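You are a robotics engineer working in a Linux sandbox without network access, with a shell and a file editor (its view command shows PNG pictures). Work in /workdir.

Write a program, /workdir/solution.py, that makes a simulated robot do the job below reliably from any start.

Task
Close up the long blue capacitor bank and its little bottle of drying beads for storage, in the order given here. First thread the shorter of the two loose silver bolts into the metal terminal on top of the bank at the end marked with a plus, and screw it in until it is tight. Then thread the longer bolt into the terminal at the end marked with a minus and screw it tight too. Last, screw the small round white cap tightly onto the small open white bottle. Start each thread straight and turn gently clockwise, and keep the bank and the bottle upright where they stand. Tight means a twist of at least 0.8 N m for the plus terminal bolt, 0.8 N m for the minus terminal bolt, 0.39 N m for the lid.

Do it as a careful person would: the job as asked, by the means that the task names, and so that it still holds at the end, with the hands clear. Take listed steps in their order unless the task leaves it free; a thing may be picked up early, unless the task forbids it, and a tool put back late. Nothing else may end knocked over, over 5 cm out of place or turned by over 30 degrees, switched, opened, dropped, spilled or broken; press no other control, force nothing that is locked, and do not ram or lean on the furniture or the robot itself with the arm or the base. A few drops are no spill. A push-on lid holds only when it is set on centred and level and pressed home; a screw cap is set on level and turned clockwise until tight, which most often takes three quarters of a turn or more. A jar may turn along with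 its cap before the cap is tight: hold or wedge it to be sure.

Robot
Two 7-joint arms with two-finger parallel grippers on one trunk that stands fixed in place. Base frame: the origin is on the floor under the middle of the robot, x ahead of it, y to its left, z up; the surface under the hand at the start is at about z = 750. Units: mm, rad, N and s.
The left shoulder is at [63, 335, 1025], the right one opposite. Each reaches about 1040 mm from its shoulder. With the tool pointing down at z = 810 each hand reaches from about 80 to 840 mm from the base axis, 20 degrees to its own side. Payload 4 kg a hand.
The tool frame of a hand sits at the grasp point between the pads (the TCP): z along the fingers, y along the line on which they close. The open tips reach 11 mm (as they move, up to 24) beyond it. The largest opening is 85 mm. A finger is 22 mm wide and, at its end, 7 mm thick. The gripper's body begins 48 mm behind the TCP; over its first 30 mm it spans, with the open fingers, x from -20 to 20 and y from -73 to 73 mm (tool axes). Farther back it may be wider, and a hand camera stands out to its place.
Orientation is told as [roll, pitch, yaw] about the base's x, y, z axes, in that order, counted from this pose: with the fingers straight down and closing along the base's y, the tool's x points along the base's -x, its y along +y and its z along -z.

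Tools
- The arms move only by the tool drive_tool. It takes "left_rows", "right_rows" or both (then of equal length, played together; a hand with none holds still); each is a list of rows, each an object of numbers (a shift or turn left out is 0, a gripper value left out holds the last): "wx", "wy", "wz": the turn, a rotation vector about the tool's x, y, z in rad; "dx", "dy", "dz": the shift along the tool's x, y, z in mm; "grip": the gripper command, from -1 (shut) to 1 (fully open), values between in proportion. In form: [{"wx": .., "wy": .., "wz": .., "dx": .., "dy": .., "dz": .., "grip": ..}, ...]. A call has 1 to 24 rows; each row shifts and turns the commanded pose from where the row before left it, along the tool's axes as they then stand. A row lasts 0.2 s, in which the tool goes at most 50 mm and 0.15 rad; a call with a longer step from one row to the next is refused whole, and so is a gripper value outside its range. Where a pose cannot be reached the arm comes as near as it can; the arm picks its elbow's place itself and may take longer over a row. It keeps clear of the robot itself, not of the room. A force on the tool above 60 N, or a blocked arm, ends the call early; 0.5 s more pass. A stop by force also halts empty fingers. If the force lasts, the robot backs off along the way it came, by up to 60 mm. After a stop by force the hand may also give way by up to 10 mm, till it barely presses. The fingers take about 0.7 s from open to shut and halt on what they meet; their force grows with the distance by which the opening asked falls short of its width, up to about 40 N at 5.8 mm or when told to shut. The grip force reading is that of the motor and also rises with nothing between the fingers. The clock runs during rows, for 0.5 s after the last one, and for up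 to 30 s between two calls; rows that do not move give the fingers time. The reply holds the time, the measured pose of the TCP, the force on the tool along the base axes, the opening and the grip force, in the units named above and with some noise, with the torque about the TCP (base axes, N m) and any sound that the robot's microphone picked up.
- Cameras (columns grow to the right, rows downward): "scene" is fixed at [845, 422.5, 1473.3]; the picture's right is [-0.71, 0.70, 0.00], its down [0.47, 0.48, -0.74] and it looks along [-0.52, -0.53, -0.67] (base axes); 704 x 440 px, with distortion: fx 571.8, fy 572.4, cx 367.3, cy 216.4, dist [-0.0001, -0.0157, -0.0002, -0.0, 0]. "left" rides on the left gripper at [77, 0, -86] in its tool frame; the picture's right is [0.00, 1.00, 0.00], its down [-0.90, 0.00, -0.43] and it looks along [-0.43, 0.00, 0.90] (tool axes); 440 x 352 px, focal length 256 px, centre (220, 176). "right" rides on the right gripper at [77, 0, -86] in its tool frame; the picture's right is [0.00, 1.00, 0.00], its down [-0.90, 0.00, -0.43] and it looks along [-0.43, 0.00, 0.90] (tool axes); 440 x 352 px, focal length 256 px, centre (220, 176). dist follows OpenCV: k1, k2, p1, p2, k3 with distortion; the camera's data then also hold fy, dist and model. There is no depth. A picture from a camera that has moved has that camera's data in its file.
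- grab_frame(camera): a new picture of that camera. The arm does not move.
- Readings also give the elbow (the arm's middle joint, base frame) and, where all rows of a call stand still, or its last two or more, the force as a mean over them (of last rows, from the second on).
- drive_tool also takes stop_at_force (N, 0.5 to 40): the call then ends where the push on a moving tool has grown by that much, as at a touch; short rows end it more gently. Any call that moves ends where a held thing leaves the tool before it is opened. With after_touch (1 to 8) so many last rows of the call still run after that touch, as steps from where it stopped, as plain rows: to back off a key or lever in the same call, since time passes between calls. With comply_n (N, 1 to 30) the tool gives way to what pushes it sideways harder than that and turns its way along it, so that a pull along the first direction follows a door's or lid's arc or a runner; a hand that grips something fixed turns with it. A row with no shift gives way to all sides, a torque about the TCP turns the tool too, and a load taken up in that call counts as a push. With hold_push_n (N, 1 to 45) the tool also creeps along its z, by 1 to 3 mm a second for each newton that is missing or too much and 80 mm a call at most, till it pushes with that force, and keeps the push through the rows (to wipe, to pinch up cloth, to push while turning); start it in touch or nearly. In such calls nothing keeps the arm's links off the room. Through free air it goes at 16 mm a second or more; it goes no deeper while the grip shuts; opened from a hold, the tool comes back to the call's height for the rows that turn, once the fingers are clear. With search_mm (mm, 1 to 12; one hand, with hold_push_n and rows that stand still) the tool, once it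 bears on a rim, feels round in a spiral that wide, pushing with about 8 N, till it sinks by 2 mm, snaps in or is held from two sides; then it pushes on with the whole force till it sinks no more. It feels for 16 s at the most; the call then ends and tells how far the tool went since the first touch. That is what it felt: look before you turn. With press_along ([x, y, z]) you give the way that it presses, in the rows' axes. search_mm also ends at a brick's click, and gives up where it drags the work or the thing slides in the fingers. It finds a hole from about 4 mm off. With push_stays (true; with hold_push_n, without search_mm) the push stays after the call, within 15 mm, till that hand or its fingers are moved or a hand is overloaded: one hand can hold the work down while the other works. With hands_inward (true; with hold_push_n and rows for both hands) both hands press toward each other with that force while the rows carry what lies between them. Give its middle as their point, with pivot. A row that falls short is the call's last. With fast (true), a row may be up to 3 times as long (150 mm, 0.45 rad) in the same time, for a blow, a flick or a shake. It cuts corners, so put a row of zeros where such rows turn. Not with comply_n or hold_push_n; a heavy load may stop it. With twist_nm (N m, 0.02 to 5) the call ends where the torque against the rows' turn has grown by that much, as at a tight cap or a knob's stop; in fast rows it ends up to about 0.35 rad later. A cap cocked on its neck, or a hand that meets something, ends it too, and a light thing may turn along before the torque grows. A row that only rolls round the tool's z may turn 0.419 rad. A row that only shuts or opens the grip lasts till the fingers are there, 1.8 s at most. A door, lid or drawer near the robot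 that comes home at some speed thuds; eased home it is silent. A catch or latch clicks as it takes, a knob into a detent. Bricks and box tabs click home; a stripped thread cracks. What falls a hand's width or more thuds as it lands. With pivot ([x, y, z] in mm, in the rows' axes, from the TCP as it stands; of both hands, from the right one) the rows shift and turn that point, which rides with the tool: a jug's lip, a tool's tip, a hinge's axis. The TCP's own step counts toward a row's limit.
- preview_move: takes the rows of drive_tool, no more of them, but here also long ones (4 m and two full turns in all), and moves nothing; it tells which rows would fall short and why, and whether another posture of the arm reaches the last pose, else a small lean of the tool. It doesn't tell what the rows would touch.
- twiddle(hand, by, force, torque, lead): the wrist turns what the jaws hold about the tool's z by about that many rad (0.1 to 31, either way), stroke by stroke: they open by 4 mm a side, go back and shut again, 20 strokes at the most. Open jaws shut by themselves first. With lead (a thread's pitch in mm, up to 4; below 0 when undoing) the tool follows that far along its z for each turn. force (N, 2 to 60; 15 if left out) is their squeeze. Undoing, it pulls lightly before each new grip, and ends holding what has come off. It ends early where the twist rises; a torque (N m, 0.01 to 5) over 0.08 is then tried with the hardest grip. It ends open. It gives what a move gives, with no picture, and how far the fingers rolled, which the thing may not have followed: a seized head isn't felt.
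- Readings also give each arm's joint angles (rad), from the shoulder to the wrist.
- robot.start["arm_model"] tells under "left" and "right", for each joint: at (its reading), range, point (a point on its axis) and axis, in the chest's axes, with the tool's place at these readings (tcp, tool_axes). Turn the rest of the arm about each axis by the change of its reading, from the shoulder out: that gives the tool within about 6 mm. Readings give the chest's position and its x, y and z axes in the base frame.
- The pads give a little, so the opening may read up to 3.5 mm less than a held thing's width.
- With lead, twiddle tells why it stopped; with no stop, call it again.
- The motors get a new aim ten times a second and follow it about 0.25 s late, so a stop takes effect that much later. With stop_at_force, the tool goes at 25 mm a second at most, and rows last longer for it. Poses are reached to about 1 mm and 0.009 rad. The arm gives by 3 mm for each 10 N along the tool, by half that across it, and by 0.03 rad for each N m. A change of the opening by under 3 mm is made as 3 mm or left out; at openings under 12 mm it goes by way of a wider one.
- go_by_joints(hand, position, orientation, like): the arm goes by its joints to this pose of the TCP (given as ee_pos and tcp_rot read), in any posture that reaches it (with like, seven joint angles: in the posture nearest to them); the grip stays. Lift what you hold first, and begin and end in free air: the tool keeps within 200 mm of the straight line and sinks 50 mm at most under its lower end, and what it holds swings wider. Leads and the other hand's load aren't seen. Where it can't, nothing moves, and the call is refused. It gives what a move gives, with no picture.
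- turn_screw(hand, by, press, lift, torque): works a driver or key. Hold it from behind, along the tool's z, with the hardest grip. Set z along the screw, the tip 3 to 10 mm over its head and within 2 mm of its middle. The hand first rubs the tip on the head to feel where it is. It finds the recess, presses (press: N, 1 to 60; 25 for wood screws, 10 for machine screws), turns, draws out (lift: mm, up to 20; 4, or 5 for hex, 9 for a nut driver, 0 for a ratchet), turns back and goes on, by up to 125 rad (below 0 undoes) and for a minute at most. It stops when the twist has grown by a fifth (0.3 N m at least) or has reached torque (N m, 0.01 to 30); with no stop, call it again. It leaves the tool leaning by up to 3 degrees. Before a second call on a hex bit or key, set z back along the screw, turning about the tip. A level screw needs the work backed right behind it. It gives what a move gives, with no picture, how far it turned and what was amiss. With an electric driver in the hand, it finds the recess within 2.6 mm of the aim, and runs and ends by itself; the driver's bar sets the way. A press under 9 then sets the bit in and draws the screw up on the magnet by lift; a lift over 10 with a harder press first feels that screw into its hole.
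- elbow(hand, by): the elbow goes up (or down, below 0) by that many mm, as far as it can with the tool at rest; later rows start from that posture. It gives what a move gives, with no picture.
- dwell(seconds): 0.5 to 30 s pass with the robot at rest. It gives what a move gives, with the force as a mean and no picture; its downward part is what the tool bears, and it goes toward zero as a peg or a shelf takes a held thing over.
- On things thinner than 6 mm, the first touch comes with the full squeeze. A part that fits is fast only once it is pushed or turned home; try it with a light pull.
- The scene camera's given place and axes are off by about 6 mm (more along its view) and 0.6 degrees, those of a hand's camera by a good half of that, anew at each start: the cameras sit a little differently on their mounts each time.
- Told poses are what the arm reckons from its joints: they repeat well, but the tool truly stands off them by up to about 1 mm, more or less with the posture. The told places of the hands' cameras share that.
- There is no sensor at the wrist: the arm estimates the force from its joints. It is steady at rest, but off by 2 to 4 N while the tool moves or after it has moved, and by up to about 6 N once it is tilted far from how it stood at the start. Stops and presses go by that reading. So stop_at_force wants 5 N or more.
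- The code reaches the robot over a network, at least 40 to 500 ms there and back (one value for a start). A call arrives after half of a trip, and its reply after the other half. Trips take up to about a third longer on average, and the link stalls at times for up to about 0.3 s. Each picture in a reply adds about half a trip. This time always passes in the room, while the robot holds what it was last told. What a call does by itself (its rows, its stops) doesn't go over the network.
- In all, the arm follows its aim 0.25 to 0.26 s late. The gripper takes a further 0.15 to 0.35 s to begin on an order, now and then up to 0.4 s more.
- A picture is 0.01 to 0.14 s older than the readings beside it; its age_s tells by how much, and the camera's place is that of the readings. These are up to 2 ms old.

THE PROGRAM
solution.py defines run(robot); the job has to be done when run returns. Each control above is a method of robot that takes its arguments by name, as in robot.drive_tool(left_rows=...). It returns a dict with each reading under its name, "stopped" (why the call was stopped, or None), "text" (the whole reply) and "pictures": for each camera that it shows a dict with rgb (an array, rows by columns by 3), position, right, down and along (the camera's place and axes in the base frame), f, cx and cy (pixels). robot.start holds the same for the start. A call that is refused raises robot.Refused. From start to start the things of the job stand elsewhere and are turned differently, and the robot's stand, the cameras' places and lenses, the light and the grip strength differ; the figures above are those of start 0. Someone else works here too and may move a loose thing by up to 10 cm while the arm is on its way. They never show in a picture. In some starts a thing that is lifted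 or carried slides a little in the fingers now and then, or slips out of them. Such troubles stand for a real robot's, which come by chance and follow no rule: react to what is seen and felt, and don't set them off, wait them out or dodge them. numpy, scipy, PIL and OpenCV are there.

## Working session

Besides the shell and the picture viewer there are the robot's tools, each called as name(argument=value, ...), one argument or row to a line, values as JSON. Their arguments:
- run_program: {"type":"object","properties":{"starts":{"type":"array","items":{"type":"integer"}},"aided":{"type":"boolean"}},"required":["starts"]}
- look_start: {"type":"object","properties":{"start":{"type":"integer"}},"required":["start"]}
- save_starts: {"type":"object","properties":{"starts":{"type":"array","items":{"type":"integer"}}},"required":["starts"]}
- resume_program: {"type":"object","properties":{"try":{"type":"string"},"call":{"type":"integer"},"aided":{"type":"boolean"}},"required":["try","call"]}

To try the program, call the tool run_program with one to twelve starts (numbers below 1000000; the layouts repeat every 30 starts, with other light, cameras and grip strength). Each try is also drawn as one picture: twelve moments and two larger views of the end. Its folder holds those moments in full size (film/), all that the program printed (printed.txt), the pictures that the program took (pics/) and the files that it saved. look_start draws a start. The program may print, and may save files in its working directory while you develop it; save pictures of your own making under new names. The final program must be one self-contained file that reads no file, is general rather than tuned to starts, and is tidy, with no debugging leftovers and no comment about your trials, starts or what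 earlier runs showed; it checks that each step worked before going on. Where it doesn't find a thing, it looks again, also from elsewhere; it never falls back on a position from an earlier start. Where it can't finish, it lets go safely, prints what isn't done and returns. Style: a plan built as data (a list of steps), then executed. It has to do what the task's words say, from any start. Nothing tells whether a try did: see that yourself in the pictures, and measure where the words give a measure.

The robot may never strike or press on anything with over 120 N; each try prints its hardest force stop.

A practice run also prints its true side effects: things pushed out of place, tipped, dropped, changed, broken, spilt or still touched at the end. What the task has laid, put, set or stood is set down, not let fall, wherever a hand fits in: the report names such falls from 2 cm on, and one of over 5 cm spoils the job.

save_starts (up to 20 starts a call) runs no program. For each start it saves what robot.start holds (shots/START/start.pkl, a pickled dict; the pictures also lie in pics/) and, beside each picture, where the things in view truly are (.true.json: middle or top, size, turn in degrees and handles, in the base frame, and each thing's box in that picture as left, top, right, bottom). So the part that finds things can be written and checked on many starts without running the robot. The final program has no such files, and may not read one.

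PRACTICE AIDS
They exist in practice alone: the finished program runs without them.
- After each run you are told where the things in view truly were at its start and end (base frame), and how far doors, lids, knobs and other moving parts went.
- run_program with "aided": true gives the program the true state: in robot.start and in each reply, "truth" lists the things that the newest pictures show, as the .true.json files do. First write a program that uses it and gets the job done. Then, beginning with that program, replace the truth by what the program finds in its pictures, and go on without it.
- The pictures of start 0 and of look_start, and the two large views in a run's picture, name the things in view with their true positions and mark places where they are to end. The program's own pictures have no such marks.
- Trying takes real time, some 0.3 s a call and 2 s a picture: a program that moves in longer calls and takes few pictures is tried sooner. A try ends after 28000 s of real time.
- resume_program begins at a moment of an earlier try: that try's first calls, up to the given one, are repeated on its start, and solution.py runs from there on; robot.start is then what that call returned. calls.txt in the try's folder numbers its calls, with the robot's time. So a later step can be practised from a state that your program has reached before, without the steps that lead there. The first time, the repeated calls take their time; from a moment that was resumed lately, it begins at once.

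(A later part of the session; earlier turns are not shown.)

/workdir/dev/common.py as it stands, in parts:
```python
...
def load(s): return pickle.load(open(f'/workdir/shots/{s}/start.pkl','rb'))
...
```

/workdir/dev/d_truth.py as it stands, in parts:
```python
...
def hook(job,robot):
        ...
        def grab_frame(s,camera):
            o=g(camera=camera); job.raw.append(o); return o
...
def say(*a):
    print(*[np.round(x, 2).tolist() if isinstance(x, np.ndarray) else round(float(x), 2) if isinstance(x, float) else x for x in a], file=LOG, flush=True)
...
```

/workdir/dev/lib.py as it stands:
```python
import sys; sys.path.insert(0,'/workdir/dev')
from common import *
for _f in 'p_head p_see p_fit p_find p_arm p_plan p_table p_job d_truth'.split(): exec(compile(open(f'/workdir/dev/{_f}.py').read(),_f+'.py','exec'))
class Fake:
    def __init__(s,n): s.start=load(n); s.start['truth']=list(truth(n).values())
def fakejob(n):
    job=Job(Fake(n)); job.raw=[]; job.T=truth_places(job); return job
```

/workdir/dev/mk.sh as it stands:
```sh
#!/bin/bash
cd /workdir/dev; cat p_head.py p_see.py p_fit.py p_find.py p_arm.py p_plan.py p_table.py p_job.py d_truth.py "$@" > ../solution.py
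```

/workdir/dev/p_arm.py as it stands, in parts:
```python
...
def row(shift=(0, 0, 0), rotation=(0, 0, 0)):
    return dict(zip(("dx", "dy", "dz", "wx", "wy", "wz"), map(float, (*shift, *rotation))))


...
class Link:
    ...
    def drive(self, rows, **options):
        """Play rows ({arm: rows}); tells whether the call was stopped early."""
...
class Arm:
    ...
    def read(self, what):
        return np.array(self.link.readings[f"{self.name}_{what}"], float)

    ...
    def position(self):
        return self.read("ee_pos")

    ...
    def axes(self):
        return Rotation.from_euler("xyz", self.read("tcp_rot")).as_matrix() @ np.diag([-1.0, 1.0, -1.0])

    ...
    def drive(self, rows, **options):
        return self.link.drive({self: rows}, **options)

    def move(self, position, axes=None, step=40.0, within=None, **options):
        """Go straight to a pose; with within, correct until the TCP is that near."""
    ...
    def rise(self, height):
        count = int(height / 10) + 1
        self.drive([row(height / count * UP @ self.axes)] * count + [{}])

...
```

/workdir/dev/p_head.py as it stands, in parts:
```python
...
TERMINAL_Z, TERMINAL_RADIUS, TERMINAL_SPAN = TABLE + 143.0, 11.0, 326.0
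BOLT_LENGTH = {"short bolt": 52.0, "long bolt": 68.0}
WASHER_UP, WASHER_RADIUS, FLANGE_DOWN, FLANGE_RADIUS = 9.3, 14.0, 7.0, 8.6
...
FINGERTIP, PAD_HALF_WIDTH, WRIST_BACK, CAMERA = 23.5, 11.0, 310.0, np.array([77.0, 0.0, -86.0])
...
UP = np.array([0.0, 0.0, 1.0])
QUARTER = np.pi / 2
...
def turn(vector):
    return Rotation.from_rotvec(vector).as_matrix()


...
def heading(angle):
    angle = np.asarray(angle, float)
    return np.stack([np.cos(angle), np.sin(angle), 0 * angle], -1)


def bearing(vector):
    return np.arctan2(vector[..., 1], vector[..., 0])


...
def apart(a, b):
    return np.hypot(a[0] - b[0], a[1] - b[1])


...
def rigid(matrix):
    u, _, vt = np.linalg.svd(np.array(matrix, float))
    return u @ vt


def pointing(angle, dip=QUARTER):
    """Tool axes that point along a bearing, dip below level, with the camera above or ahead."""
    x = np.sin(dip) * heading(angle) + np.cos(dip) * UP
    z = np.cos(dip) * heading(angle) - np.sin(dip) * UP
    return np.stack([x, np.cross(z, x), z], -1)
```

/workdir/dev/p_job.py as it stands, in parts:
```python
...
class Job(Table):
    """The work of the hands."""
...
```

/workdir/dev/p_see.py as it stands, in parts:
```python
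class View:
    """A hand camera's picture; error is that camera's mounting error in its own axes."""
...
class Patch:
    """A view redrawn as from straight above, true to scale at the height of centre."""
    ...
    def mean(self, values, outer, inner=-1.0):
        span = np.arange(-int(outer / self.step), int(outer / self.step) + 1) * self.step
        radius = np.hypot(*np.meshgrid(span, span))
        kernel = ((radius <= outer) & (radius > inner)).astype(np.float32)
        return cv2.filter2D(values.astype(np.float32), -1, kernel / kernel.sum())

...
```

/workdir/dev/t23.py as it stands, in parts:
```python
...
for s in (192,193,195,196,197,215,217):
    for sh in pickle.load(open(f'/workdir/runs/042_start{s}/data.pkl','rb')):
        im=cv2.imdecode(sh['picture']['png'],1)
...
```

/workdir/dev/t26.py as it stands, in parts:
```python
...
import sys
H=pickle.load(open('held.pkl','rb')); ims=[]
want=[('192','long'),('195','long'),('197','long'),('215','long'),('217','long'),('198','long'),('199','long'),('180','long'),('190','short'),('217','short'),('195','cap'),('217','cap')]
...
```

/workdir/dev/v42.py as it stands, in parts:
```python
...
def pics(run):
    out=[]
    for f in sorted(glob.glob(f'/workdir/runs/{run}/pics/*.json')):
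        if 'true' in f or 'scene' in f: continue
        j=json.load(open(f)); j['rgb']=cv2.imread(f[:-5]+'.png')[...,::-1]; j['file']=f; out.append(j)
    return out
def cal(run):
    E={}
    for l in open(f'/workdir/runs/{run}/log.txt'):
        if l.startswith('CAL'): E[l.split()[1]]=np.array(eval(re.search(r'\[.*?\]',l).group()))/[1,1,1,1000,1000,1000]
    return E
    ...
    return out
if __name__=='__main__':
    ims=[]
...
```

```bash
cd /workdir/runs/043_start196; cut -c1-330 log.txt | grep -v "^left_\|^right_\|^chest"
```

```text
0.5 5 from 958.5 [1.4, 0.4, 1.3] to [595.9, -237.5, 954.1] stopped in row 15 (right hand): the force on the tool changed by as much as was asked; the commanded pose now lies on the row's line, as far along as the tool got [([594.0, -235.0, 927.0], 7)]
t: 765.8
right joints allow a turn about the tool's z of: [5.236, -2.094]
stopped in row 15 (right hand): the force on the tool changed by as much as was asked; the commanded pose now lies on the row's line, as far along as the tool got
0.5 5 from 958.9 [2.0, 0.0, 0.0] to [595.6, -238.0, 954.0] stopped in row 15 (right hand): the force on the tool changed by as much as was asked; the commanded pose now lies on the row's line, as far along as the tool got [([594.0, -236.0, 927.0], 7)]
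0.3 5 from 956.8 [2.3, 0.6, -0.3] to [595.7, -237.9, 954.0] stopped in row 18 (right hand): the force on the tool changed by as much as was asked; the commanded pose now lies on the row's line, as far along as the tool got [([594.0, -236.0, 927.0], 7)]
0.3 4 from 956.7 [1.3, 0.9, -0.2] to [595.6, -237.8, 954.0] stopped in row 17 (right hand): the force on the tool changed by as much as was asked; the commanded pose now lies on the row's line, as far along as the tool got [([594.0, -236.0, 927.0], 7)]
0.5 4 from 958.0 [0.7, 1.0, -1.1] to [595.8, -237.9, 953.9] stopped in row 11 (right hand): the force on the tool changed by as much as was asked; the commanded pose now lies on the row's line, as far along as the tool got [([594.0, -236.0, 927.0], 7)]
0.5 3 from 957.9 [0.5, 0.0, 0.1] to [595.5, -238.1, 954.0] stopped in row 13 (right hand): the force on the tool changed by as much as was asked; the commanded pose now lies on the row's line, as far along as the tool got [([594.0, -236.0, 927.0], 7)]
1 5 from 960.2 [2.6, 0.8, 0.0] to [596.1, -238.2, 954.0] stopped in row 10 (right hand): the force on the tool changed by as much as was asked; the commanded pose now lies on the row's line, as far along as the tool got [([594.0, -236.0, 927.0], 7)]
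1 5 from 960.7 [0.9, 0.6, 0.6] to [596.2, -238.4, 953.9] stopped in row 12 (right hand): the force on the tool changed by as much as was asked; the commanded pose now lies on the row's line, as far along as the tool got [([594.0, -236.0, 927.0], 7)]
1 4 from 960.6 [1.3, -0.1, 0.3] to [596.2, -238.3, 953.9] stopped in row 10 (right hand): the force on the tool changed by as much as was asked; the commanded pose now lies on the row's line, as far along as the tool got [([594.0, -236.0, 927.0], 7)]
0 [595.3, -237.7, 955.7] [1.8, 1.1, 0.7] [([593.0, -235.0, 929.0], 7)]
1 [595.5, -237.5, 954.4] [1.6, 1.0, 0.0] [([593.0, -235.0, 927.0], 7)]
2 [595.6, -237.4, 954.0] [1.8, 1.4, 1.0] [([594.0, -235.0, 927.0], 7)]
3 [595.6, -237.5, 954.0] [1.4, 1.1, 3.2] [([594.0, -235.0, 927.0], 7)]
4 [595.7, -237.5, 954.0] [1.0, 0.9, 4.8] [([594.0, -235.0, 927.0], 7)]
5 [595.7, -237.5, 954.0] [0.7, 0.8, 6.4] [([594.0, -236.0, 927.0], 7)]
6 [595.8, -237.6, 954.0] [0.3, 0.6, 8.1] [([594.0, -236.0, 927.0], 7)]
7 [595.9, -237.6, 954.0] [0.0, 0.4, 9.6] [([594.0, -236.0, 927.0], 7)]
8 [596.3, -237.7, 954.0] [0.0, 0.5, 10.6] [([594.0, -236.0, 927.0], 7)]
9 [596.3, -237.8, 954.0] [0.7, 0.9, 11.9] [([594.0, -236.0, 927.0], 8)]
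10 [596.2, -237.8, 954.0] [1.2, 0.2, 13.4] [([594.0, -236.0, 927.0], 7)]
11 [596.7, -238.1, 953.9] [0.9, 0.0, 15.3] [([594.0, -236.0, 927.0], 8)]
```

```bash
cd /workdir/dev; cat > e43.py <<'E'

def run(robot):
    job=Job(robot); hook(job,robot); arm=job.arms[1]; P=arm.position.copy(); A=arm.axes
    def tilt(): 
        return [(t['centre'],t['tilt']) for t in robot.grab_frame(camera='right')['truth'] if t['name']=='minus terminal bolt']
    say(arm.position,tilt())
    for i in range(12):
        arm.drive([row(-1.8*UP@arm.axes),{}])
        say(arm.link.readings['t'],arm.position,arm.read('contact_force'),arm.opening,float(arm.read('grasp_force')),tilt())
E
./mk.sh e43.py
```

```text
(no output)
```

resume_program(
  try="042_start196",
  call=308,
  aided=true,
)

```text
start 196: the program ran to its end; ended at 777 s after 25 calls; force stops 0; side effects: minus bolt is still touched; picture: runs/044_start196/film.png
truly, at the start (base frame, mm): supercapacitor bank middle [589.0, -72.0, 821.0], turned -87.0 degrees; silica gel bottle middle [461.0, 497.0, 782.0], turned -72.0 degrees; black box lid middle [626.0, -534.0, 813.0], turned 105.0 degrees; black storage box middle [626.0, -534.0, 789.0], turned 105.0 degrees; disc case lid middle [628.0, -540.0, 760.0], turned to -0.0 degrees (shut 0.0, open 175.0); clear disc case middle [628.0, -540.0, 754.0], turned 105.0 degrees; blank disc middle [713.0, -671.0, 811.0], turned -150.0 degrees; blank disc middle [713.0, -670.0, 809.0], turned 170.0 degrees; blank disc middle [713.0, -670.0, 807.0], turned 90.0 degrees; shrink-wrapped pack of blank discs middle [714.0, -671.0, 782.0], turned 90.0 degrees; offcut of white wire middle [694.0, -719.0, 778.0]; disc spindle middle [714.0, -671.0,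 804.0], turned 90.0 degrees; black test probe middle [728.0, -343.0, 756.0], turned 57.0 degrees; red test probe middle [772.0, -403.0, 758.0], turned 89.0 degrees; black probe lead middle [772.0, -393.0, 754.0]; power strip switch middle [823.0, -578.0, 767.0], turned to -11.0 degrees (shut -11.0, open 11.0)
truly, at the end (base frame, mm): supercapacitor bank middle [588.0, -71.0, 821.0], turned -88.0 degrees; silica gel bottle middle [461.0, 497.0, 782.0], turned -72.0 degrees; minus terminal bolt middle [595.0, -238.0, 927.0], turned 141.0 degrees; minus terminal nut middle [595.0, -238.0, 908.0], turned to 90.0 degrees (shut 0.0, open 12470.0); minus spring washer middle [595.0, -238.0, 903.0], slid to 0.3 (shut 0.0, open 44.0); minus terminal washer middle [595.0, -238.0, 901.0], slid to -0.2 (shut 0.0, open 43.0); multimeter hold button middle [773.0, -207.0, 781.0], slid to -0.0 (shut 0.0, open 2.0); black probe-end clip lever middle [758.0, -281.0, 761.0], turned to 3.1 degrees (shut 0.0, open 38.0); black test probe middle [728.0, -343.0, 756.0], turned 57.0 degrees; black probe-end clip middle [759.0, -278.0, 755.0], turned -101.0 degrees; multimeter middle [789.0, -185.0, 766.0], turned 83.0 degrees; multimeter range dial middle [806.0, -187.0, 784.0], turned to 54.0 degrees (shut 0.0, open 180.0); red probe-end clip lever middle [774.0, -333.0, 764.0], turned to 3.4 degrees (shut 0.0, open 38.0); red probe-end clip middle [777.0, -330.0, 758.0], turned -95.0 degrees; pen pot middle [595.0, 620.0, 799.0], turned 90.0 degrees; red banana plug middle [846.0, -201.0, 783.0], turned 83.0 degrees
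truly, parts that move: disc case lid turns from 0 (shut) to 175 (open) degrees: -0 at the start, -0 to -0 on the way, -0 at the end; power strip switch turns from -11 (shut) to 11 (open) degrees: -11 at the start, -11 to -11 on the way, -11 at the end; minus terminal nut turns from 0 (shut) to 12470 (open) degrees: 90 at the start, 90 to 90 on the way, 90 at the end; minus spring washer slides from 0 (shut) to 44 (open) mm: 0.3 at the start, 0.3 to 0.3 on the way, 0.3 at the end; minus terminal washer slides from 0 (shut) to 43 (open) mm: -0.2 at the start, -0.2 to -0.2 on the way, -0.2 at the end; multimeter hold button slides from 0 (shut) to 2 (open) mm: -0 at the start, -0 to -0 on the way, -0 at the end; black probe-end clip lever turns from 0 (shut) to 38 (open) degrees: 3.1 at the start, 3.1 to 3.1 on the way, 3.1 at the end; multimeter range dial turns from 0 (shut) to 180 (open) degrees: 54 at the start, 54 to 54 on the way, 54 at the end
```

```bash
cd /workdir/runs/044_start196; cut -c1-330 log.txt
```

```text
[595.7, -237.9, 969.1] [([595.0, -239.0, 942.0], 0)]
760.8 [595.9, -237.8, 967.6] [0.6, 0.5, 1.3] 16.9 40.2 [([595.0, -239.0, 940.0], 0)]
762.2 [595.7, -237.7, 965.4] [1.1, -0.5, 0.9] 16.9 40.0 [([595.0, -239.0, 938.0], 0)]
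763.6 [596.1, -237.7, 964.0] [1.4, -0.8, 0.0] 16.9 40.1 [([595.0, -239.0, 937.0], 0)]
765.1 [596.0, -237.5, 961.7] [1.1, -0.3, -0.5] 16.9 40.1 [([595.0, -239.0, 934.0], 0)]
766.5 [595.9, -237.5, 960.6] [1.5, 0.1, 0.0] 16.9 40.1 [([595.0, -239.0, 933.0], 0)]
768.0 [596.1, -237.6, 958.5] [2.4, -0.2, 0.8] 16.9 39.6 [([595.0, -239.0, 931.0], 0)]
769.5 [596.1, -237.4, 956.4] [1.1, -0.8, -0.2] 16.9 40.2 [([595.0, -239.0, 929.0], 0)]
770.9 [596.0, -237.6, 955.5] [1.8, -0.2, 0.3] 16.9 39.5 [([595.0, -238.0, 928.0], 1)]
772.3 [595.7, -236.8, 954.2] [0.8, 0.7, 2.2] 16.9 39.9 [([595.0, -238.0, 927.0], 0)]
773.8 [595.7, -236.9, 954.2] [-0.1, 0.9, 5.7] 16.9 39.5 [([595.0, -238.0, 927.0], 0)]
775.2 [595.7, -236.9, 954.2] [-0.5, 0.7, 7.2] 16.9 39.9 [([595.0, -238.0, 927.0], 0)]
776.6 [595.8, -236.8, 954.1] [-1.4, 0.3, 10.3] 16.9 39.7 [([595.0, -238.0, 927.0], 0)]
```

```bash
cd /workdir/dev; cat > e43.py <<'E'

def run(robot):
    job=Job(robot); hook(job,robot); arm=job.arms[1]; P=np.array([595.7,-237.9,954.0]); angle=arm.angle; dip=QUARTER
    rng=np.random.default_rng(1)
    def tilt(): 
        return [(np.array(t['centre']),t['tilt']) for t in robot.grab_frame(camera='right')['truth'] if t['name']=='minus terminal bolt'][0]
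    for i in range(64):
        mode=i%4; off=np.r_[rng.normal(0,0.7,2),0]
        arm.move(P+off+8*UP,pointing(angle,dip),within=0.7)
        if mode==0: arm.drive([row(-UP@arm.axes)]*24,stop_at_force=7)
        if mode==1: arm.drive([row(-UP@arm.axes)]*12+[{}])
        if mode==2: arm.drive([row(-0.5*UP@arm.axes)]*24,stop_at_force=5)
        if mode==3: arm.drive([row(-3*UP@arm.axes)]*2+[{}]); arm.drive([{}]*5,hold_push_n=6,press_along=(-UP@arm.axes).tolist())
        c,t=tilt(); d=(c-arm.position)@heading(angle)
        say(mode,arm.position-P,arm.read('contact_force')[2],t,d,(arm.link.readings['stopped'] or '')[:18])
        arm.rise(8)
        if t>=2:
            dip+=np.radians(t)*np.sign(d+0.5)
            if abs(dip-QUARTER)>0.6: break
E
./mk.sh e43.py
```

```text
(no output)
```

resume_program(
  try="042_start196",
  call=308,
  aided=true,
)

```text
start 196: the program ran to its end; ended at 1214 s after 323 calls; force stops 0; side effects: minus bolt is still touched; picture: runs/045_start196/film.png
truly, at the start (base frame, mm): supercapacitor bank middle [589.0, -72.0, 821.0], turned -87.0 degrees; silica gel bottle middle [461.0, 497.0, 782.0], turned -72.0 degrees; black box lid middle [626.0, -534.0, 813.0], turned 105.0 degrees; black storage box middle [626.0, -534.0, 789.0], turned 105.0 degrees; disc case lid middle [628.0, -540.0, 760.0], turned to -0.0 degrees (shut 0.0, open 175.0); clear disc case middle [628.0, -540.0, 754.0], turned 105.0 degrees; blank disc middle [713.0, -671.0, 811.0], turned -150.0 degrees; blank disc middle [713.0, -670.0, 809.0], turned 170.0 degrees; blank disc middle [713.0, -670.0, 807.0], turned 90.0 degrees; shrink-wrapped pack of blank discs middle [714.0, -671.0, 782.0], turned 90.0 degrees;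 offcut of white wire middle [694.0, -719.0, 778.0]; disc spindle middle [714.0, -671.0, 804.0], turned 90.0 degrees; black test probe middle [728.0, -343.0, 756.0], turned 57.0 degrees; red test probe middle [772.0, -403.0, 758.0], turned 89.0 degrees; black probe lead middle [772.0, -393.0, 754.0]; power strip switch middle [823.0, -578.0, 767.0], turned to -11.0 degrees (shut -11.0, open 11.0)
truly, at the end (base frame, mm): supercapacitor bank middle [587.0, -72.0, 821.0], turned -88.0 degrees; silica gel bottle middle [461.0, 497.0, 782.0], turned -72.0 degrees; minus terminal bolt middle [590.0, -236.0, 932.0], turned 143.0 degrees; minus terminal nut middle [587.0, -235.0, 913.0], turned to 90.0 degrees (shut 0.0, open 12470.0); minus spring washer middle [587.0, -235.0, 909.0], slid to 0.3 (shut 0.0, open 44.0); minus terminal washer middle [586.0, -235.0, 907.0], slid to -0.2 (shut 0.0, open 43.0); multimeter hold button middle [773.0, -207.0, 781.0], slid to -0.0 (shut 0.0, open 2.0); black probe-end clip lever middle [758.0, -281.0, 761.0], turned to 3.1 degrees (shut 0.0, open 38.0); black test probe middle [728.0, -343.0, 756.0], turned 57.0 degrees; black probe-end clip middle [759.0, -278.0, 755.0], turned -101.0 degrees; multimeter middle [789.0, -185.0, 766.0], turned 83.0 degrees; multimeter range dial middle [806.0, -187.0, 784.0], turned to 54.0 degrees (shut 0.0, open 180.0); red probe-end clip lever middle [774.0, -333.0, 764.0], turned to 3.4 degrees (shut 0.0, open 38.0); red probe-end clip middle [777.0, -330.0, 758.0], turned -95.0 degrees; pen pot middle [595.0, 620.0, 799.0], turned 90.0 degrees; red banana plug middle [846.0, -201.0, 783.0], turned 83.0 degrees
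truly, parts that move: disc case lid turns from 0 (shut) to 175 (open) degrees: -0 at the start, -0 to -0 on the way, -0 at the end; power strip switch turns from -11 (shut) to 11 (open) degrees: -11 at the start, -11 to -11 on the way, -11 at the end; minus terminal nut turns from 0 (shut) to 12470 (open) degrees: 90 at the start, 90 to 90 on the way, 90 at the end; minus spring washer slides from 0 (shut) to 44 (open) mm: 0.3 at the start, 0.3 to 0.3 on the way, 0.3 at the end; minus terminal washer slides from 0 (shut) to 43 (open) mm: -0.2 at the start, -0.2 to -0.2 on the way, -0.2 at the end; multimeter hold button slides from 0 (shut) to 2 (open) mm: -0 at the start, -0 to -0 on the way, -0 at the end; black probe-end clip lever turns from 0 (shut) to 38 (open) degrees: 3.1 at the start, 3.1 to 3.1 on the way, 3.1 at the end; multimeter range dial turns from 0 (shut) to 180 (open) degrees: 54 at the start, 54 to 54 on the way, 54 at the end
```

```bash
cd /workdir/runs/045_start196; sed 's/stopped in //' log.txt | sort -s -k1,1 | cut -c1-100 | paste - - | column -t -s$'\t'
```

```text
bash: column: command not found
```

```bash
cd /workdir/runs/045_start196; sed 's/stopped in //' log.txt | cut -c1-60 | paste - - - - | tr '\t' '|'
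```

```text
0 [-0.1, 1.1, 0.0] 1.3 0 -1.08 row 14 |1 [0.4, -0.3, 0.0] 7.2 11 3.69 |2 [0.3, 0.3, 0.4] 1.4 3 -0.85 row 20 |3 [-0.4, 0.4, 0.3] 5.8 4 -0.09 
0 [0.6, -0.1, 0.4] 0.3 3 -1.57 row 13 |1 [-0.2, 1.1, 0.3] 7.5 0 -1.09 |2 [-0.5, 0.7, 0.2] 0.8 0 -0.58 row 22 |3 [-1.6, 0.5, 0.2] 5.5 0 -1.38 
0 [-0.9, 0.2, 0.3] 1.8 0 -1.14 row 13 |1 [-0.6, 0.0, 0.8] 9.3 0 -0.89 |2 [-0.5, 0.0, 0.6] 1.3 0 -0.87 row 16 |3 [-0.4, 0.3, 0.7] 5.7 0 -1.15 
0 [-1.7, -0.3, 0.7] 1.0 0 -0.61 row 13 |1 [-0.2, 0.0, 0.9] 9.1 1 -1.0 |2 [0.3, 0.7, 0.9] 2.3 0 -0.61 row 20 |3 [1.8, -1.1, 0.8] 5.5 1 0.09 
0 [-0.5, 2.2, 0.8] 0.9 0 -0.09 row 13 |1 [0.3, 0.7, 1.1] 8.7 0 -0.61 |2 [0.2, -1.0, 1.1] 1.0 0 0.06 row 20 |3 [0.5, 1.0, 0.9] 6.0 1 -0.87 
0 [-0.8, 0.2, 1.0] 1.4 1 -0.14 row 13 |1 [0.0, 0.5, 0.9] 8.9 0 -0.47 |2 [-0.4, -0.1, 0.8] 0.9 0 -0.93 row 21 |3 [0.3, -0.4, 0.6] 5.6 0 -0.51 
0 [0.4, 1.0, 0.7] 1.1 0 -0.89 row 12 |1 [0.2, 0.4, 1.0] 9.7 0 -1.32 |2 [0.7, -0.3, 1.0] 1.4 1 -0.72 row 22 |3 [0.7, -0.4, 0.7] 5.4 0 -0.62 
0 [0.8, 0.5, 0.7] 3.1 0 -0.5 row 12 |1 [-2.4, -0.6, 0.7] 7.7 0 -0.44 |2 [-0.2, 0.9, 0.4] 2.0 6 -2.34 row 20 |3 [0.0, -0.7, 0.6] 6.1 6 1.24 
0 [0.4, 0.1, 0.6] 3.1 6 -1.45 row 12 |1 [0.3, 0.9, 0.7] 9.5 7 1.68 |2 [-0.9, 0.2, 0.5] 1.3 6 -1.6 row 22 |3 [1.0, 0.6, 0.5] 6.1 6 0.94 
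0 [-0.8, 0.2, 0.6] 2.2 7 -1.58 row 13 |1 [1.3, 0.3, 0.6] 7.5 7 1.29 |2 [-0.4, -0.7, 0.5] 2.4 7 -2.77 row 19 |3 [0.6, -0.1, 0.5] 5.8 7 0.75 
0 [1.3, 0.3, 0.5] 1.5 7 -1.66 row 14 |1 [-1.1, -0.6, 0.3] 7.7 7 1.12 |2 [0.9, 1.0, 0.3] 1.9 7 -2.42 row 23 |3 [0.0, 0.7, 0.5] 6.4 7 0.84 
0 [0.1, 0.4, 0.3] 2.2 7 -2.78 row 14 |1 [0.9, 0.6, 0.5] 8.3 7 0.93 |2 [-0.4, 0.7, 0.3] 1.8 7 -2.18 row 20 |3 [1.0, -1.4, 0.3] 5.6 8 1.12 
0 [0.0, 0.5, 0.4] 2.0 8 -2.9 row 13 |1 [-1.1, 1.0, 0.5] 7.3 7 0.53 |2 [0.1, 1.3, 0.2] 2.1 7 -2.68 row 20 |3 [0.6, 0.5, 0.5] 6.0 7 1.15 
0 [0.8, 0.9, 0.2] 1.8 7 -2.34 row 13 |1 [-0.2, -0.7, 0.4] 7.4 7 1.38 |2 [1.2, 0.0, 0.3] 2.1 7 -2.37 row 20 |3 [-0.1, 0.1, 0.3] 6.1 8 0.61 
0 [0.4, 1.4, 0.1] 2.0 8 -2.73 row 13 |1 [0.2, 0.5, 0.3] 8.3 8 1.25 |2 [-0.5, 0.1, 0.5] 2.0 8 -2.42 row 22 |3 [-0.3, 0.7, 0.5] 6.7 8 0.97 
0 [1.2, -0.9, 0.4] 2.0 8 -2.47 row 13 |1 [-1.1, 0.4, 0.2] 7.7 8 1.3 |2 [2.2, -0.6, 0.3] 3.6 9 -2.76 row 21 |3 [-1.1, 0.4, 0.2] 6.4 9 1.3 
```

```bash
cd /workdir/dev; cat > t27.py <<'E'
import glob,re,numpy as np
for d in sorted(glob.glob('/workdir/runs/04[02]_start*')):
    try: L=open(d+'/log.txt').read().split('STEP')
    except: continue
    for blk in L:
        if 'bolt in\n' not in blk or 'stroke' not in blk: continue
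        k=0 if 'short' in blk.split('\n')[0] else 1
        R=re.findall(r'stroke tw (\S+) \[(.*?)\] \[(.*?)\]',blk)
        tw=[float(r[0]) for r in R]; Y=np.array([[float(x) for x in r[1].split()] for r in R])
        dy=(Y[:-1,k]-Y[1:,k])%360
        lean=re.search(r'lean (\w+) (\S+)',blk).groups()
        print(d[-3:],k,lean[0][0],lean[1][:2],'free %.2f..%.2f'%(min(tw[:-5] or [0]),max(tw[:-5] or [0])),'last',' '.join('%3.0f:%.2f'%(a,b) for a,b in zip(dy[-5:],tw[-5:])),'bank %.0f'%(Y[-1,2]-Y[0,2]))
E
python t27.py
```

```text
180 0 r 90 free -0.15..0.04 last 180:-0.18 154:0.02   0:-0.05   0:0.06   0:-0.24 bank 0
180 1 l 90 free -0.10..0.22 last 180:0.05 153:0.22   0:-0.04   0:0.22   0:0.03 bank 0
181 0 r 90 free -0.29..0.07 last 180:0.08 180:-0.02  36:-0.04   0:0.06   0:0.24 bank 0
181 1 l 90 free -0.20..0.06 last 180:-0.03 180:0.03  34:-0.14   0:0.19   0:0.04 bank 0
183 0 r 90 free -0.31..-0.14 last 180:-0.24 155:-0.13   0:-0.03   0:-0.06   1:-0.07 bank 0
183 1 l 72 free -0.15..0.12 last  93:0.07   0:0.11   0:0.11   0:0.06   0:-0.02 bank 0
184 0 l 90 free -0.09..0.10 last 180:0.01 150:0.20   1:0.21   0:0.41   0:0.29 bank 0
184 1 r 90 free 0.01..0.22 last 180:0.10 154:0.19   0:0.36   0:0.16   0:0.33 bank 1
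186 0 l 90 free -0.11..0.15 last 181:0.02 153:0.10   1:0.10   0:0.07   0:0.20 bank 0
186 1 r 90 free -0.26..-0.00 last 180:-0.12 160:0.00   0:-0.01   0:0.04   0:-0.03 bank 0
188 0 l 90 free 0.08..0.17 last 180:0.09 180:0.11 135:0.34   0:0.32   0:0.41 bank 0
188 1 r 90 free -0.10..0.20 last 180:-0.13 153:0.09   0:0.19   0:0.13   0:0.20 bank 0
189 0 r 90 free -0.08..0.07 last 180:-0.03 157:0.22   0:0.33   0:0.25   0:0.32 bank 0
189 1 l 90 free -0.06..0.08 last 180:0.04 156:0.07   0:0.08   0:0.06   0:0.23 bank 0
190 0 r 90 free -0.04..0.25 last 180:0.10 154:0.28   0:0.14   0:0.24   0:0.41 bank 0
190 1 r 90 free -0.07..0.21 last 180:0.17 181:0.07  32:0.25   0:0.05   0:0.24 bank 0
192 0 r 90 free -0.07..0.31 last 179:0.12 155:0.11   0:0.41   0:0.26   0:0.22 bank 0
192 1 l 90 free -0.01..0.18 last 180:0.08 152:0.12   0:0.14   0:0.11   0:0.35 bank 0
193 0 r 90 free -0.21..-0.00 last 180:-0.06 159:-0.04   0:-0.02   0:0.02   0:-0.08 bank 1
194 0 r 90 free -0.07..0.05 last 180:-0.04 180:0.14 180:0.07  34:0.31   1:0.13 bank -2
194 0 r 90 free 0.00..0.00 last 359:0.39 bank 1
194 0 r 90 free 0.08..0.08 last   0:0.14   0:0.19   1:0.14   1:0.13 358:0.13 bank 0
194 0 r 90 free 0.12..0.28 last   1:0.17   0:0.18   0:0.16   0:0.12   0:0.28 bank -1
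194 1 r 90 free -0.10..0.05 last 180:0.04 152:0.13   1:0.08   0:0.18   0:0.16 bank 0
195 0 l 90 free -0.17..-0.04 last 180:-0.11 156:-0.06   0:0.10   0:-0.06   0:-0.01 bank 0
195 1 r 90 free -0.07..0.18 last 181:0.07 154:0.09   0:0.30   1:0.23   0:0.24 bank 0
196 0 l 90 free -0.08..-0.02 last 180:-0.07 156:0.14   0:0.10   0:0.00   0:-0.04 bank 0
197 0 r 90 free -0.09..0.09 last 181:-0.01 156:0.09   0:0.07   0:-0.01   0:0.15 bank 0
197 1 r 90 free -0.10..0.02 last 180:-0.06 155:0.13   0:0.09   0:0.10   0:0.14 bank 0
198 0 l 90 free -0.05..0.23 last 181:0.19 154:0.28   0:0.47   0:0.31   0:0.25 bank 0
198 1 r 90 free -0.15..0.11 last 181:-0.08 151:0.03   0:0.07   0:0.19   0:0.09 bank 0
199 0 l 90 free 0.00..0.27 last 180:0.11 155:0.24   0:0.10   0:0.11   0:0.14 bank 0
199 1 r 90 free -0.22..0.16 last 180:-0.10 156:0.05   0:0.19   0:0.05   0:0.21 bank 0
212 0 l 90 free -0.06..0.26 last 179:0.15 181:0.02  38:0.32   0:0.26   0:0.31 bank 0
212 1 r 90 free -0.13..0.12 last 180:0.07 151:0.13   1:0.22   0:0.12   0:0.27 bank 0
215 0 l 90 free 0.03..0.23 last 180:0.10 180:0.13  40:0.25   0:0.27   0:0.26 bank -1
215 1 r 90 free -0.00..0.11 last 179:-0.11 156:0.39   0:-0.03   0:0.36   0:0.10 bank 0
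217 0 r 90 free -0.10..0.17 last 180:0.04 180:-0.05  31:0.18   0:0.14   0:0.14 bank 0
217 1 r 90 free -0.14..0.10 last 180:-0.11 152:0.21   1:0.19   0:0.12   0:0.24 bank 0
221 0 r 90 free -0.14..0.04 last 180:-0.08 154:0.11   0:0.08   0:0.08   0:-0.01 bank 0
221 1 r 90 free -0.19..0.04 last 180:-0.06 181:-0.03  38:0.14   0:0.06   0:-0.12 bank -1
```

```bash
cd /workdir/dev; cat > t28.py <<'E'
from v42 import *
import pickle,time
CAM=rigid(np.array([[0,1,0],[-0.9,0,-0.43],[-0.43,0,0.9]]))
def hand(j):
    A=rigid([j['right'],j['down'],j['along']]); R=A.T@CAM
    return np.array(j['position'])-R@CAMERA,R
def held_axis(views, flanges, forward, span, arc=1.5, prior=0.002, field='edges'):
    ahead, aside = np.meshgrid(np.arange(-60, 61) * 0.008, np.arange(-25, 26) * 0.008)
    side = np.cross(UP, forward)
    swing = ahead.reshape(-1, 1) * -side + aside.reshape(-1, 1) * forward
    rim = (WASHER_RADIUS * heading(bearing(forward) + np.linspace(-arc, arc, 31)) - span * UP) @ np.swapaxes(turn(swing), 1, 2)
    edges = []
    for view, flange in zip(views, flanges):
        patch = Patch(view, flange - span * UP, 60, 0.4)
        rays = flange + rim - view.place
        flat = view.place + rays * (patch.points[0, 0, 2] - view.place[2]) / rays[..., 2:] - patch.points[0, 0]
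        x, y = np.rint(flat[..., :2] / patch.step).astype(int).clip(0, len(patch.points) - 1).T
        along = np.gradient(flat[..., 0] + 1j * flat[..., 1], axis=1)
        edges.append((-getattr(patch,field)[y.T, x.T] * (abs(along) / along) ** 2).real)
    score = (np.min(edges, 0)+np.mean(edges,0)).mean(1)/2
    total = score - prior * np.degrees(np.linalg.norm(swing, axis=1))
    k=total.argmax()
    return score[k], np.degrees(ahead.flat[k]), np.degrees(aside.flat[k])
def span_of(name): return BOLT_LENGTH[name]-FLANGE_DOWN-WASHER_UP+0.8
if __name__=='__main__':
    for h in pickle.load(open('held.pkl','rb')):
        if h['name']=='cap': continue
        j=h['picture']; j['rgb']=cv2.imdecode(j['png'],1); v=View(j,h['error']); R=h['axes']
        slid=float(h['note'].split()[2]); slid=0 if h['run'].endswith('193') else slid
        if h['run'][-3:] in('192','195','197','215','217') : slid=prev+slid if last==(h['run'],h['name']) else slid
        last=(h['run'],h['name']); prev=slid
        grip=h['position']+(FINGERTIP-h['depth'])*R[:,2]-slid*UP
        f=heading(bearing(np.cross(R[:,1],-UP)))
        print(h['run'][-3:],h['name'][:2],'%.0f'%np.degrees(np.arcsin(-R[2,2])),'%.2f %.1f %.1f'%held_axis([v],[grip],f,span_of(h['name'])),end=' | ')
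    print()
    for s in (192,193,195,196,197,215,217):
        for sh in pickle.load(open(f'/workdir/runs/042_start{s}/data.pkl','rb')):
            j=sh['picture']; j['rgb']=cv2.imdecode(j['png'],1); v=View(j,sh['error'])
            name='long bolt' if sh['position'][2]+sh['washer'][2]-0<1e9 and (s!=192 or sh['position'][0]<500) else 'short bolt'
            print(s,name,'%.2f %.1f %.1f'%held_axis([v],[sh['position']+sh['washer']+(span_of(name)-0.8)*UP],heading(sh['angle']),span_of(name)))
    E=cal('042_start196')['right']; L=open('/workdir/runs/045_start196/log.txt').read().split('\n')
    for j,l in list(zip(pics('045_start196')[-64:],L))[:40]:
        t,R=hand(j); f=heading(bearing(np.cross(R[:,1],-UP)))
        print('%.2f %.1f %.1f'%held_axis([View(j,E)],[t-0.5*R[:,2]],f,span_of('long bolt')),'T',l.split(']')[1].split()[1],end=' | ')
E
python t28.py
```

```text
180 sh 90 0.53 -2.3 0.9 | 180 lo 90 0.64 -3.2 0.0 | 181 sh 64 0.50 -3.7 -0.9 | 181 lo 64 0.46 -1.4 0.0 | 183 sh 90 0.47 -0.9 1.8 | 183 lo 73 0.55 -1.8 -0.5 | 184 sh 90 0.64 -2.8 -0.5 | 184 lo 90 0.55 -0.9 -0.5 | 186 sh 90 0.60 -4.6 -1.4 | 186 lo 90 0.67 0.5 0.9 | 188 sh 90 0.68 -2.3 -3.2 | 188 lo 90 0.74 -2.8 0.5 | 189 sh 90 0.52 -7.8 4.6 | 189 lo 90 0.61 -0.9 0.0 | 190 sh 90 0.62 0.0 0.5 | 190 lo 72 0.49 -0.5 -0.9 | 192 sh 90 0.61 -3.2 1.8 | 192 sh 90 0.53 -0.5 3.2 | 192 lo 90 0.62 -1.8 -2.3 | 192 lo 90 0.62 -2.3 -0.5 | 193 sh 90 0.62 -4.1 0.0 | 193 lo 56 0.44 -1.4 1.4 | 194 sh 64 0.48 -1.4 -1.4 | 194 lo 90 0.46 -0.9 1.4 | 195 sh 90 0.60 -0.9 2.3 | 195 lo 90 0.68 0.0 -0.9 | 195 lo 90 0.64 -0.9 1.8 | 195 lo 90 0.61 -0.5 0.9 | 196 sh 90 0.54 -3.2 3.7 | 196 lo 90 0.64 -2.8 1.4 | 197 sh 90 0.60 -2.3 3.7 | 197 lo 89 0.72 0.5 0.5 | 197 lo 90 0.70 0.9 0.0 | 198 sh 90 0.58 -4.6 -2.3 | 198 lo 90 0.66 -1.8 0.9 |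 199 sh 90 0.63 -5.5 -3.2 | 199 lo 90 0.65 0.5 0.0 | 212 sh 64 0.46 -1.8 0.5 | 212 lo 90 0.64 -0.9 1.8 | 215 sh 64 0.38 -2.8 0.9 | 215 lo 90 0.59 0.0 0.0 | 215 lo 90 0.60 0.0 0.9 | 217 sh 55 0.42 -0.5 1.8 | 217 lo 90 0.60 -3.2 0.9 | 217 lo 90 0.62 -2.3 0.5 | 221 sh 90 0.61 -4.1 1.4 | 221 lo 73 0.48 0.0 0.5 | 
192 short bolt 0.80 -1.4 2.8
192 long bolt 0.66 0.0 0.0
193 long bolt 0.50 22.0 -2.3
195 long bolt 0.79 -0.5 1.8
195 long bolt 0.65 0.5 1.8
196 long bolt 0.79 17.4 1.4
197 long bolt 0.85 0.5 0.0
215 long bolt 0.75 -0.5 0.5
217 long bolt 0.79 -0.5 -0.5
0.61 -1.4 1.4 T 0 | 0.80 9.6 3.7 T 11 | 0.60 -1.4 4.6 T 3 | 0.58 1.4 4.1 T 4 | 0.58 -2.8 4.6 T 3 | 0.63 -1.4 1.4 T 0 | 0.63 -1.4 1.4 T 0 | 0.62 -1.4 1.4 T 0 | 0.64 -0.9 1.4 T 0 | 0.65 -0.9 1.4 T 0 | 0.62 -0.9 1.4 T 0 | 0.65 -0.9 1.4 T 0 | 0.65 -0.9 0.9 T 0 | 0.69 0.0 0.5 T 1 | 0.66 -0.5 0.9 T 0 | 0.70 0.5 0.9 T 1 | 0.74 0.0 1.4 T 0 | 0.71 -0.5 0.9 T 0 | 0.68 0.0 0.9 T 0 | 0.64 0.0 1.4 T 1 | 0.65 0.0 1.4 T 1 | 0.68 -0.5 0.9 T 0 | 0.64 -0.5 0.9 T 0 | 0.63 -0.5 1.4 T 0 | 0.69 -0.9 0.9 T 0 | 0.71 -0.5 0.9 T 0 | 0.71 -0.5 1.4 T 1 | 0.66 0.0 1.4 T 0 | 0.68 -0.9 0.9 T 0 | 0.63 -0.9 1.4 T 0 | 0.58 -3.2 7.3 T 6 | 0.82 3.2 6.9 T 6 | 0.61 -2.8 7.3 T 6 | 0.80 3.2 6.9 T 7 | 0.61 -5.5 6.4 T 6 | 0.83 2.3 6.9 T 6 | 0.64 -5.5 6.9 T 7 | 0.83 3.7 6.9 T 7 | 0.60 -5.5 6.9 T 7 | 0.83 3.2 7.3 T 7 | 
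```

```bash
cd /workdir/dev; cat t19.py | head -40; cat t20.py | head -40; grep -n "bottle\|SETB" ../runs/042_start215/log.txt | cut -c1-130 | head -50
```

```text
from v42 import *
run='040_start185'; p=np.array([259,183,814.]); E=cal(run); ims=[]
for j in pics(run):
    v=View(j,E['left' if 'left' in j['file'][-12:] else 'right'])
    if v.sees(p,10) and len(ims)<16:
        patch,score=score_map(v,'bottle',p,45,1.0); near=np.linalg.norm(patch.points-p,axis=-1)<7
        oval=np.max([patch.outline(*MOUTH_AXES,a) for a in np.arange(8)*np.pi/8],0); i=np.unravel_index((oval*near).argmax(),oval.shape)
        print(j['file'][-14:],(v.place-p).round(),'score %.2f oval %.2f darker %.2f rough %.2f plain %.2f'%(score[near].max(),oval[i],(patch.mean(patch.grey,5)/patch.mean(patch.grey,15,11.5))[i],patch.roughness(16,12)[i],patch.mean(patch.plain(),16,11)[i]))
        ims.append(cv2.resize(Patch(v,p,35,0.5).rgb.astype(np.uint8),(140,140)))
ims+=[ims[0]*0]*(16-len(ims))
cv2.imwrite('/tmp/a.png',np.vstack([np.hstack(ims[:8]),np.hstack(ims[8:])])[...,::-1])
from v42 import *
import ident, multiprocessing as mp
def support2(views, kind, point):
    scores=[0.0,0.0]
    for view in sorted((v for v in views if v.sees(point,10)),key=lambda v:apart(v.place,point)/(v.place[2]-point[2]))[:3]:
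        patch, score = score_map(view, kind, point, 45, 1.0)
        scores.append(score[np.linalg.norm(patch.points - point, axis=-1) < 7].max())
    return np.mean(sorted(scores)[-2:])
def one(a):
    r,s=a
    if r=='039': vs=ident.ident(s)['survey']
    else:
        run=f'040_start{s}'; E=cal(run); vs=[View(j,E['left' if 'left' in j['file'][-12:] else 'right']) for j in pics(run)[:10]]
    P=fakejob(s%30).places; out=[]
    for kind,names in (('bottle',['bottle']),('cap',['cap']),('terminal',['plus','minus'])):
        S=spots(vs,kind)
        for f in (support,support2):
            sc=[(f(vs,kind,q),min(apart(q,P[n]) for n in names)<9) for q in S]
            t=sorted([a for a,b in sc if b]+[0,0])[-len(names)]
            out.append('%.2f/%.2f'%(t,max([a for a,b in sc if not b]+[0])))
        out.append('|')
    return s,*out
if __name__=='__main__':
    for o in mp.Pool(2).imap(one,[('040',s) for s in range(180,192)]+[('039',s) for s in (163,165,168,172,175)]): print(*o)
24:STEP 132.4 find the bottle
25:  bottle [258.52, 181.5, 814.0] 0.0936813
26:  bottle [752.78, -551.13, 814.0] 0.0
27:  bottle [866.53, -67.38, 814.0] 0.0
28:SETBACK the bottle is not to be seen
34:STEP 226.7 find the bottle
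35:  bottle [258.46, 183.41, 814.0] 0.11426915
36:  bottle [629.34, -340.61, 814.0] 0.0
37:  bottle [463.05, 17.83, 814.0] 0.0
38:SETBACK the bottle is not to be seen
44:STEP 325.4 find the bottle
45:  bottle [258.98, 183.02, 814.0] 0.10466478
46:  bottle [752.73, 539.27, 814.0] 0.0
47:  bottle [636.48, 219.27, 814.0] 0.0007948602
48:SETBACK the bottle is not to be seen
54:STEP 418.1 find the bottle
55:  bottle [710.3, -305.4, 814.0] 0.02903895
56:  bottle [669.47, 167.96, 814.0] 0.18901975
62:  clutter 262 {'cap': [317.4, 120.0, 762.0], 'plus': [511.6, 29.1, 893.0], 'minus': [390.3, -273.6, 893.0], 'bottle': [669.5, 1
138:  sight bottle [666.73, 161.11, 814.0] off [-2.74, -6.85] 73.61 0.43
139:  sight bottle [668.6, 168.48, 814.0] off [-0.87, 0.52] 54.96 0.39
144:STEP 1357.7 set the cap on the bottle
145:  sight bottle [673.67, 162.61, 814.0] off [6.01, -2.19] 70.45 0.51
147:SETBACK the left hand met nothing on its way down
153:STEP 1431.4 find the bottle
154:  bottle [259.12, 183.03, 814.0] 0.21999905
158:  clutter 93 {'plus': [514.1, 32.2, 893.0], 'minus': [387.7, -269.4, 893.0], 'bottle': [259.1, 183.0, 814.0], 'cap': [317.4, 1
160:  sight bottle [258.41, 185.4, 814.0] off [-0.71, 2.36] 76.76 0.61
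161:  sight bottle [258.82, 184.83, 814.0] off [-0.3, 1.79] 105.55 0.61
166:STEP 1497.6 set the cap on the bottle
167:  sight bottle [258.15, 181.6, 814.0] off [-0.47, -3.51] 91.46 0.63
170:      truth silica gel bottle [259.0, 184.0, 782.0] -91.0 0
172:STEP 1513.3 take hold of the bottle
177:      truth silica gel bottle [258.0, 184.0, 782.0] -91.0 0
185:  bottle turned -7.16 [140.0, -108.0]
```

```bash
cd /workdir/dev; cat > mkbot.py <<'E'
from v42 import *
import pickle
out=[]
for d in sorted(glob.glob('/workdir/runs/04[02]_start*')):
    run=d.split('/')[-1]
    try: L=open(d+'/log.txt').read().split('\n')
    except: continue
    E=cal(run)
    if len(E)<2: continue
    P=pics(run); V=[View(j,E['left' if 'left' in j['file'][-12:] else 'right']) for j in P]; k0=20
    true=fakejob(int(run[-3:])%30).places['bottle']
    for l in L:
        if l.startswith('  bottle ['):
            p=np.array(eval(re.search(r'\[.*?\]',l).group())); sc=float(l.split()[-1])
            for k in range(k0,len(V)-1):
                a,b=V[k],V[k+1]
                if abs(a.place[2]-b.place[2])<3 and abs((a.axes[0]@b.axes[0])+1)<0.02 and 30<apart(a.place,b.place)<130 and apart((a.place+b.place)/2,p)<(12 if sc>0.01 else 200):
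                    pk=[]
                    for v,j in ((a,P[k]),(b,P[k+1])):
                        j=dict(j); j['png']=cv2.imencode('.png',j.pop('rgb'))[1]; pk.append((j,E['left' if 'left' in j['file'][-12:] else 'right']))
                    out.append(dict(run=run,p=p,sc=sc,true=apart(p,true)<12,views=pk)); k0=k+2; break
            else: print('none',run,l)
pickle.dump(out,open('bot.pkl','wb')); print([(o['run'][-3:],int(o['true']),round(o['sc'],2)) for o in out])
ims=[]
for o in [o for o in out if o['run'].endswith('215') and o['sc']>0.02]+out[:2]:
    col=[]
    for j,e in o['views']:
        j['rgb']=cv2.imdecode(j['png'],1); col.append(cv2.resize(Patch(View(j,e),o['p'],40,0.4).rgb.astype(np.uint8),(180,180)))
    ims.append(np.vstack(col))
cv2.imwrite('/tmp/a.png',np.hstack(ims)[...,::-1])
E
python mkbot.py
```

```text
none 040_start180   bottle [533.56, 185.97, 814.0] 0.54829395
none 040_start182   bottle [546.95, 227.48, 814.0] 0.5897093
none 040_start189   bottle [489.14, 159.93, 814.0] 0.53798044Traceback (most recent call last):
  File "/workdir/dev/mkbot.py", line 11, in <module>
    true=fakejob(int(run[-3:])%30).places['bottle']
         ~~~~~~~^^^^^^^^^^^^^^^^^^
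  File "/workdir/dev/lib.py", line 7, in fakejob
    job=Job(Fake(n)); job.raw=[]; job.T=truth_places(job); return job
                                        ~~~~~~~~~~~~^^^^^
  File "d_truth.py", line 9, in truth_places
    job.places={'plus':at_height(c-159.2*u,893),'minus':at_height(c+166.8*u,893),'short bolt':at_height(T['plus terminal bolt']['centre'],759.3),'long bolt':at_height(T['minus terminal bolt']['centre'],759.3),'cap':at_height(T['lid']['centre'],762),'bottle':at_height(T['silica gel bottle']['centre'],814)}
                                                                                                        ~^^^^^^^^^^^^^^^^^^^^^^
KeyError: 'plus terminal bolt'
```

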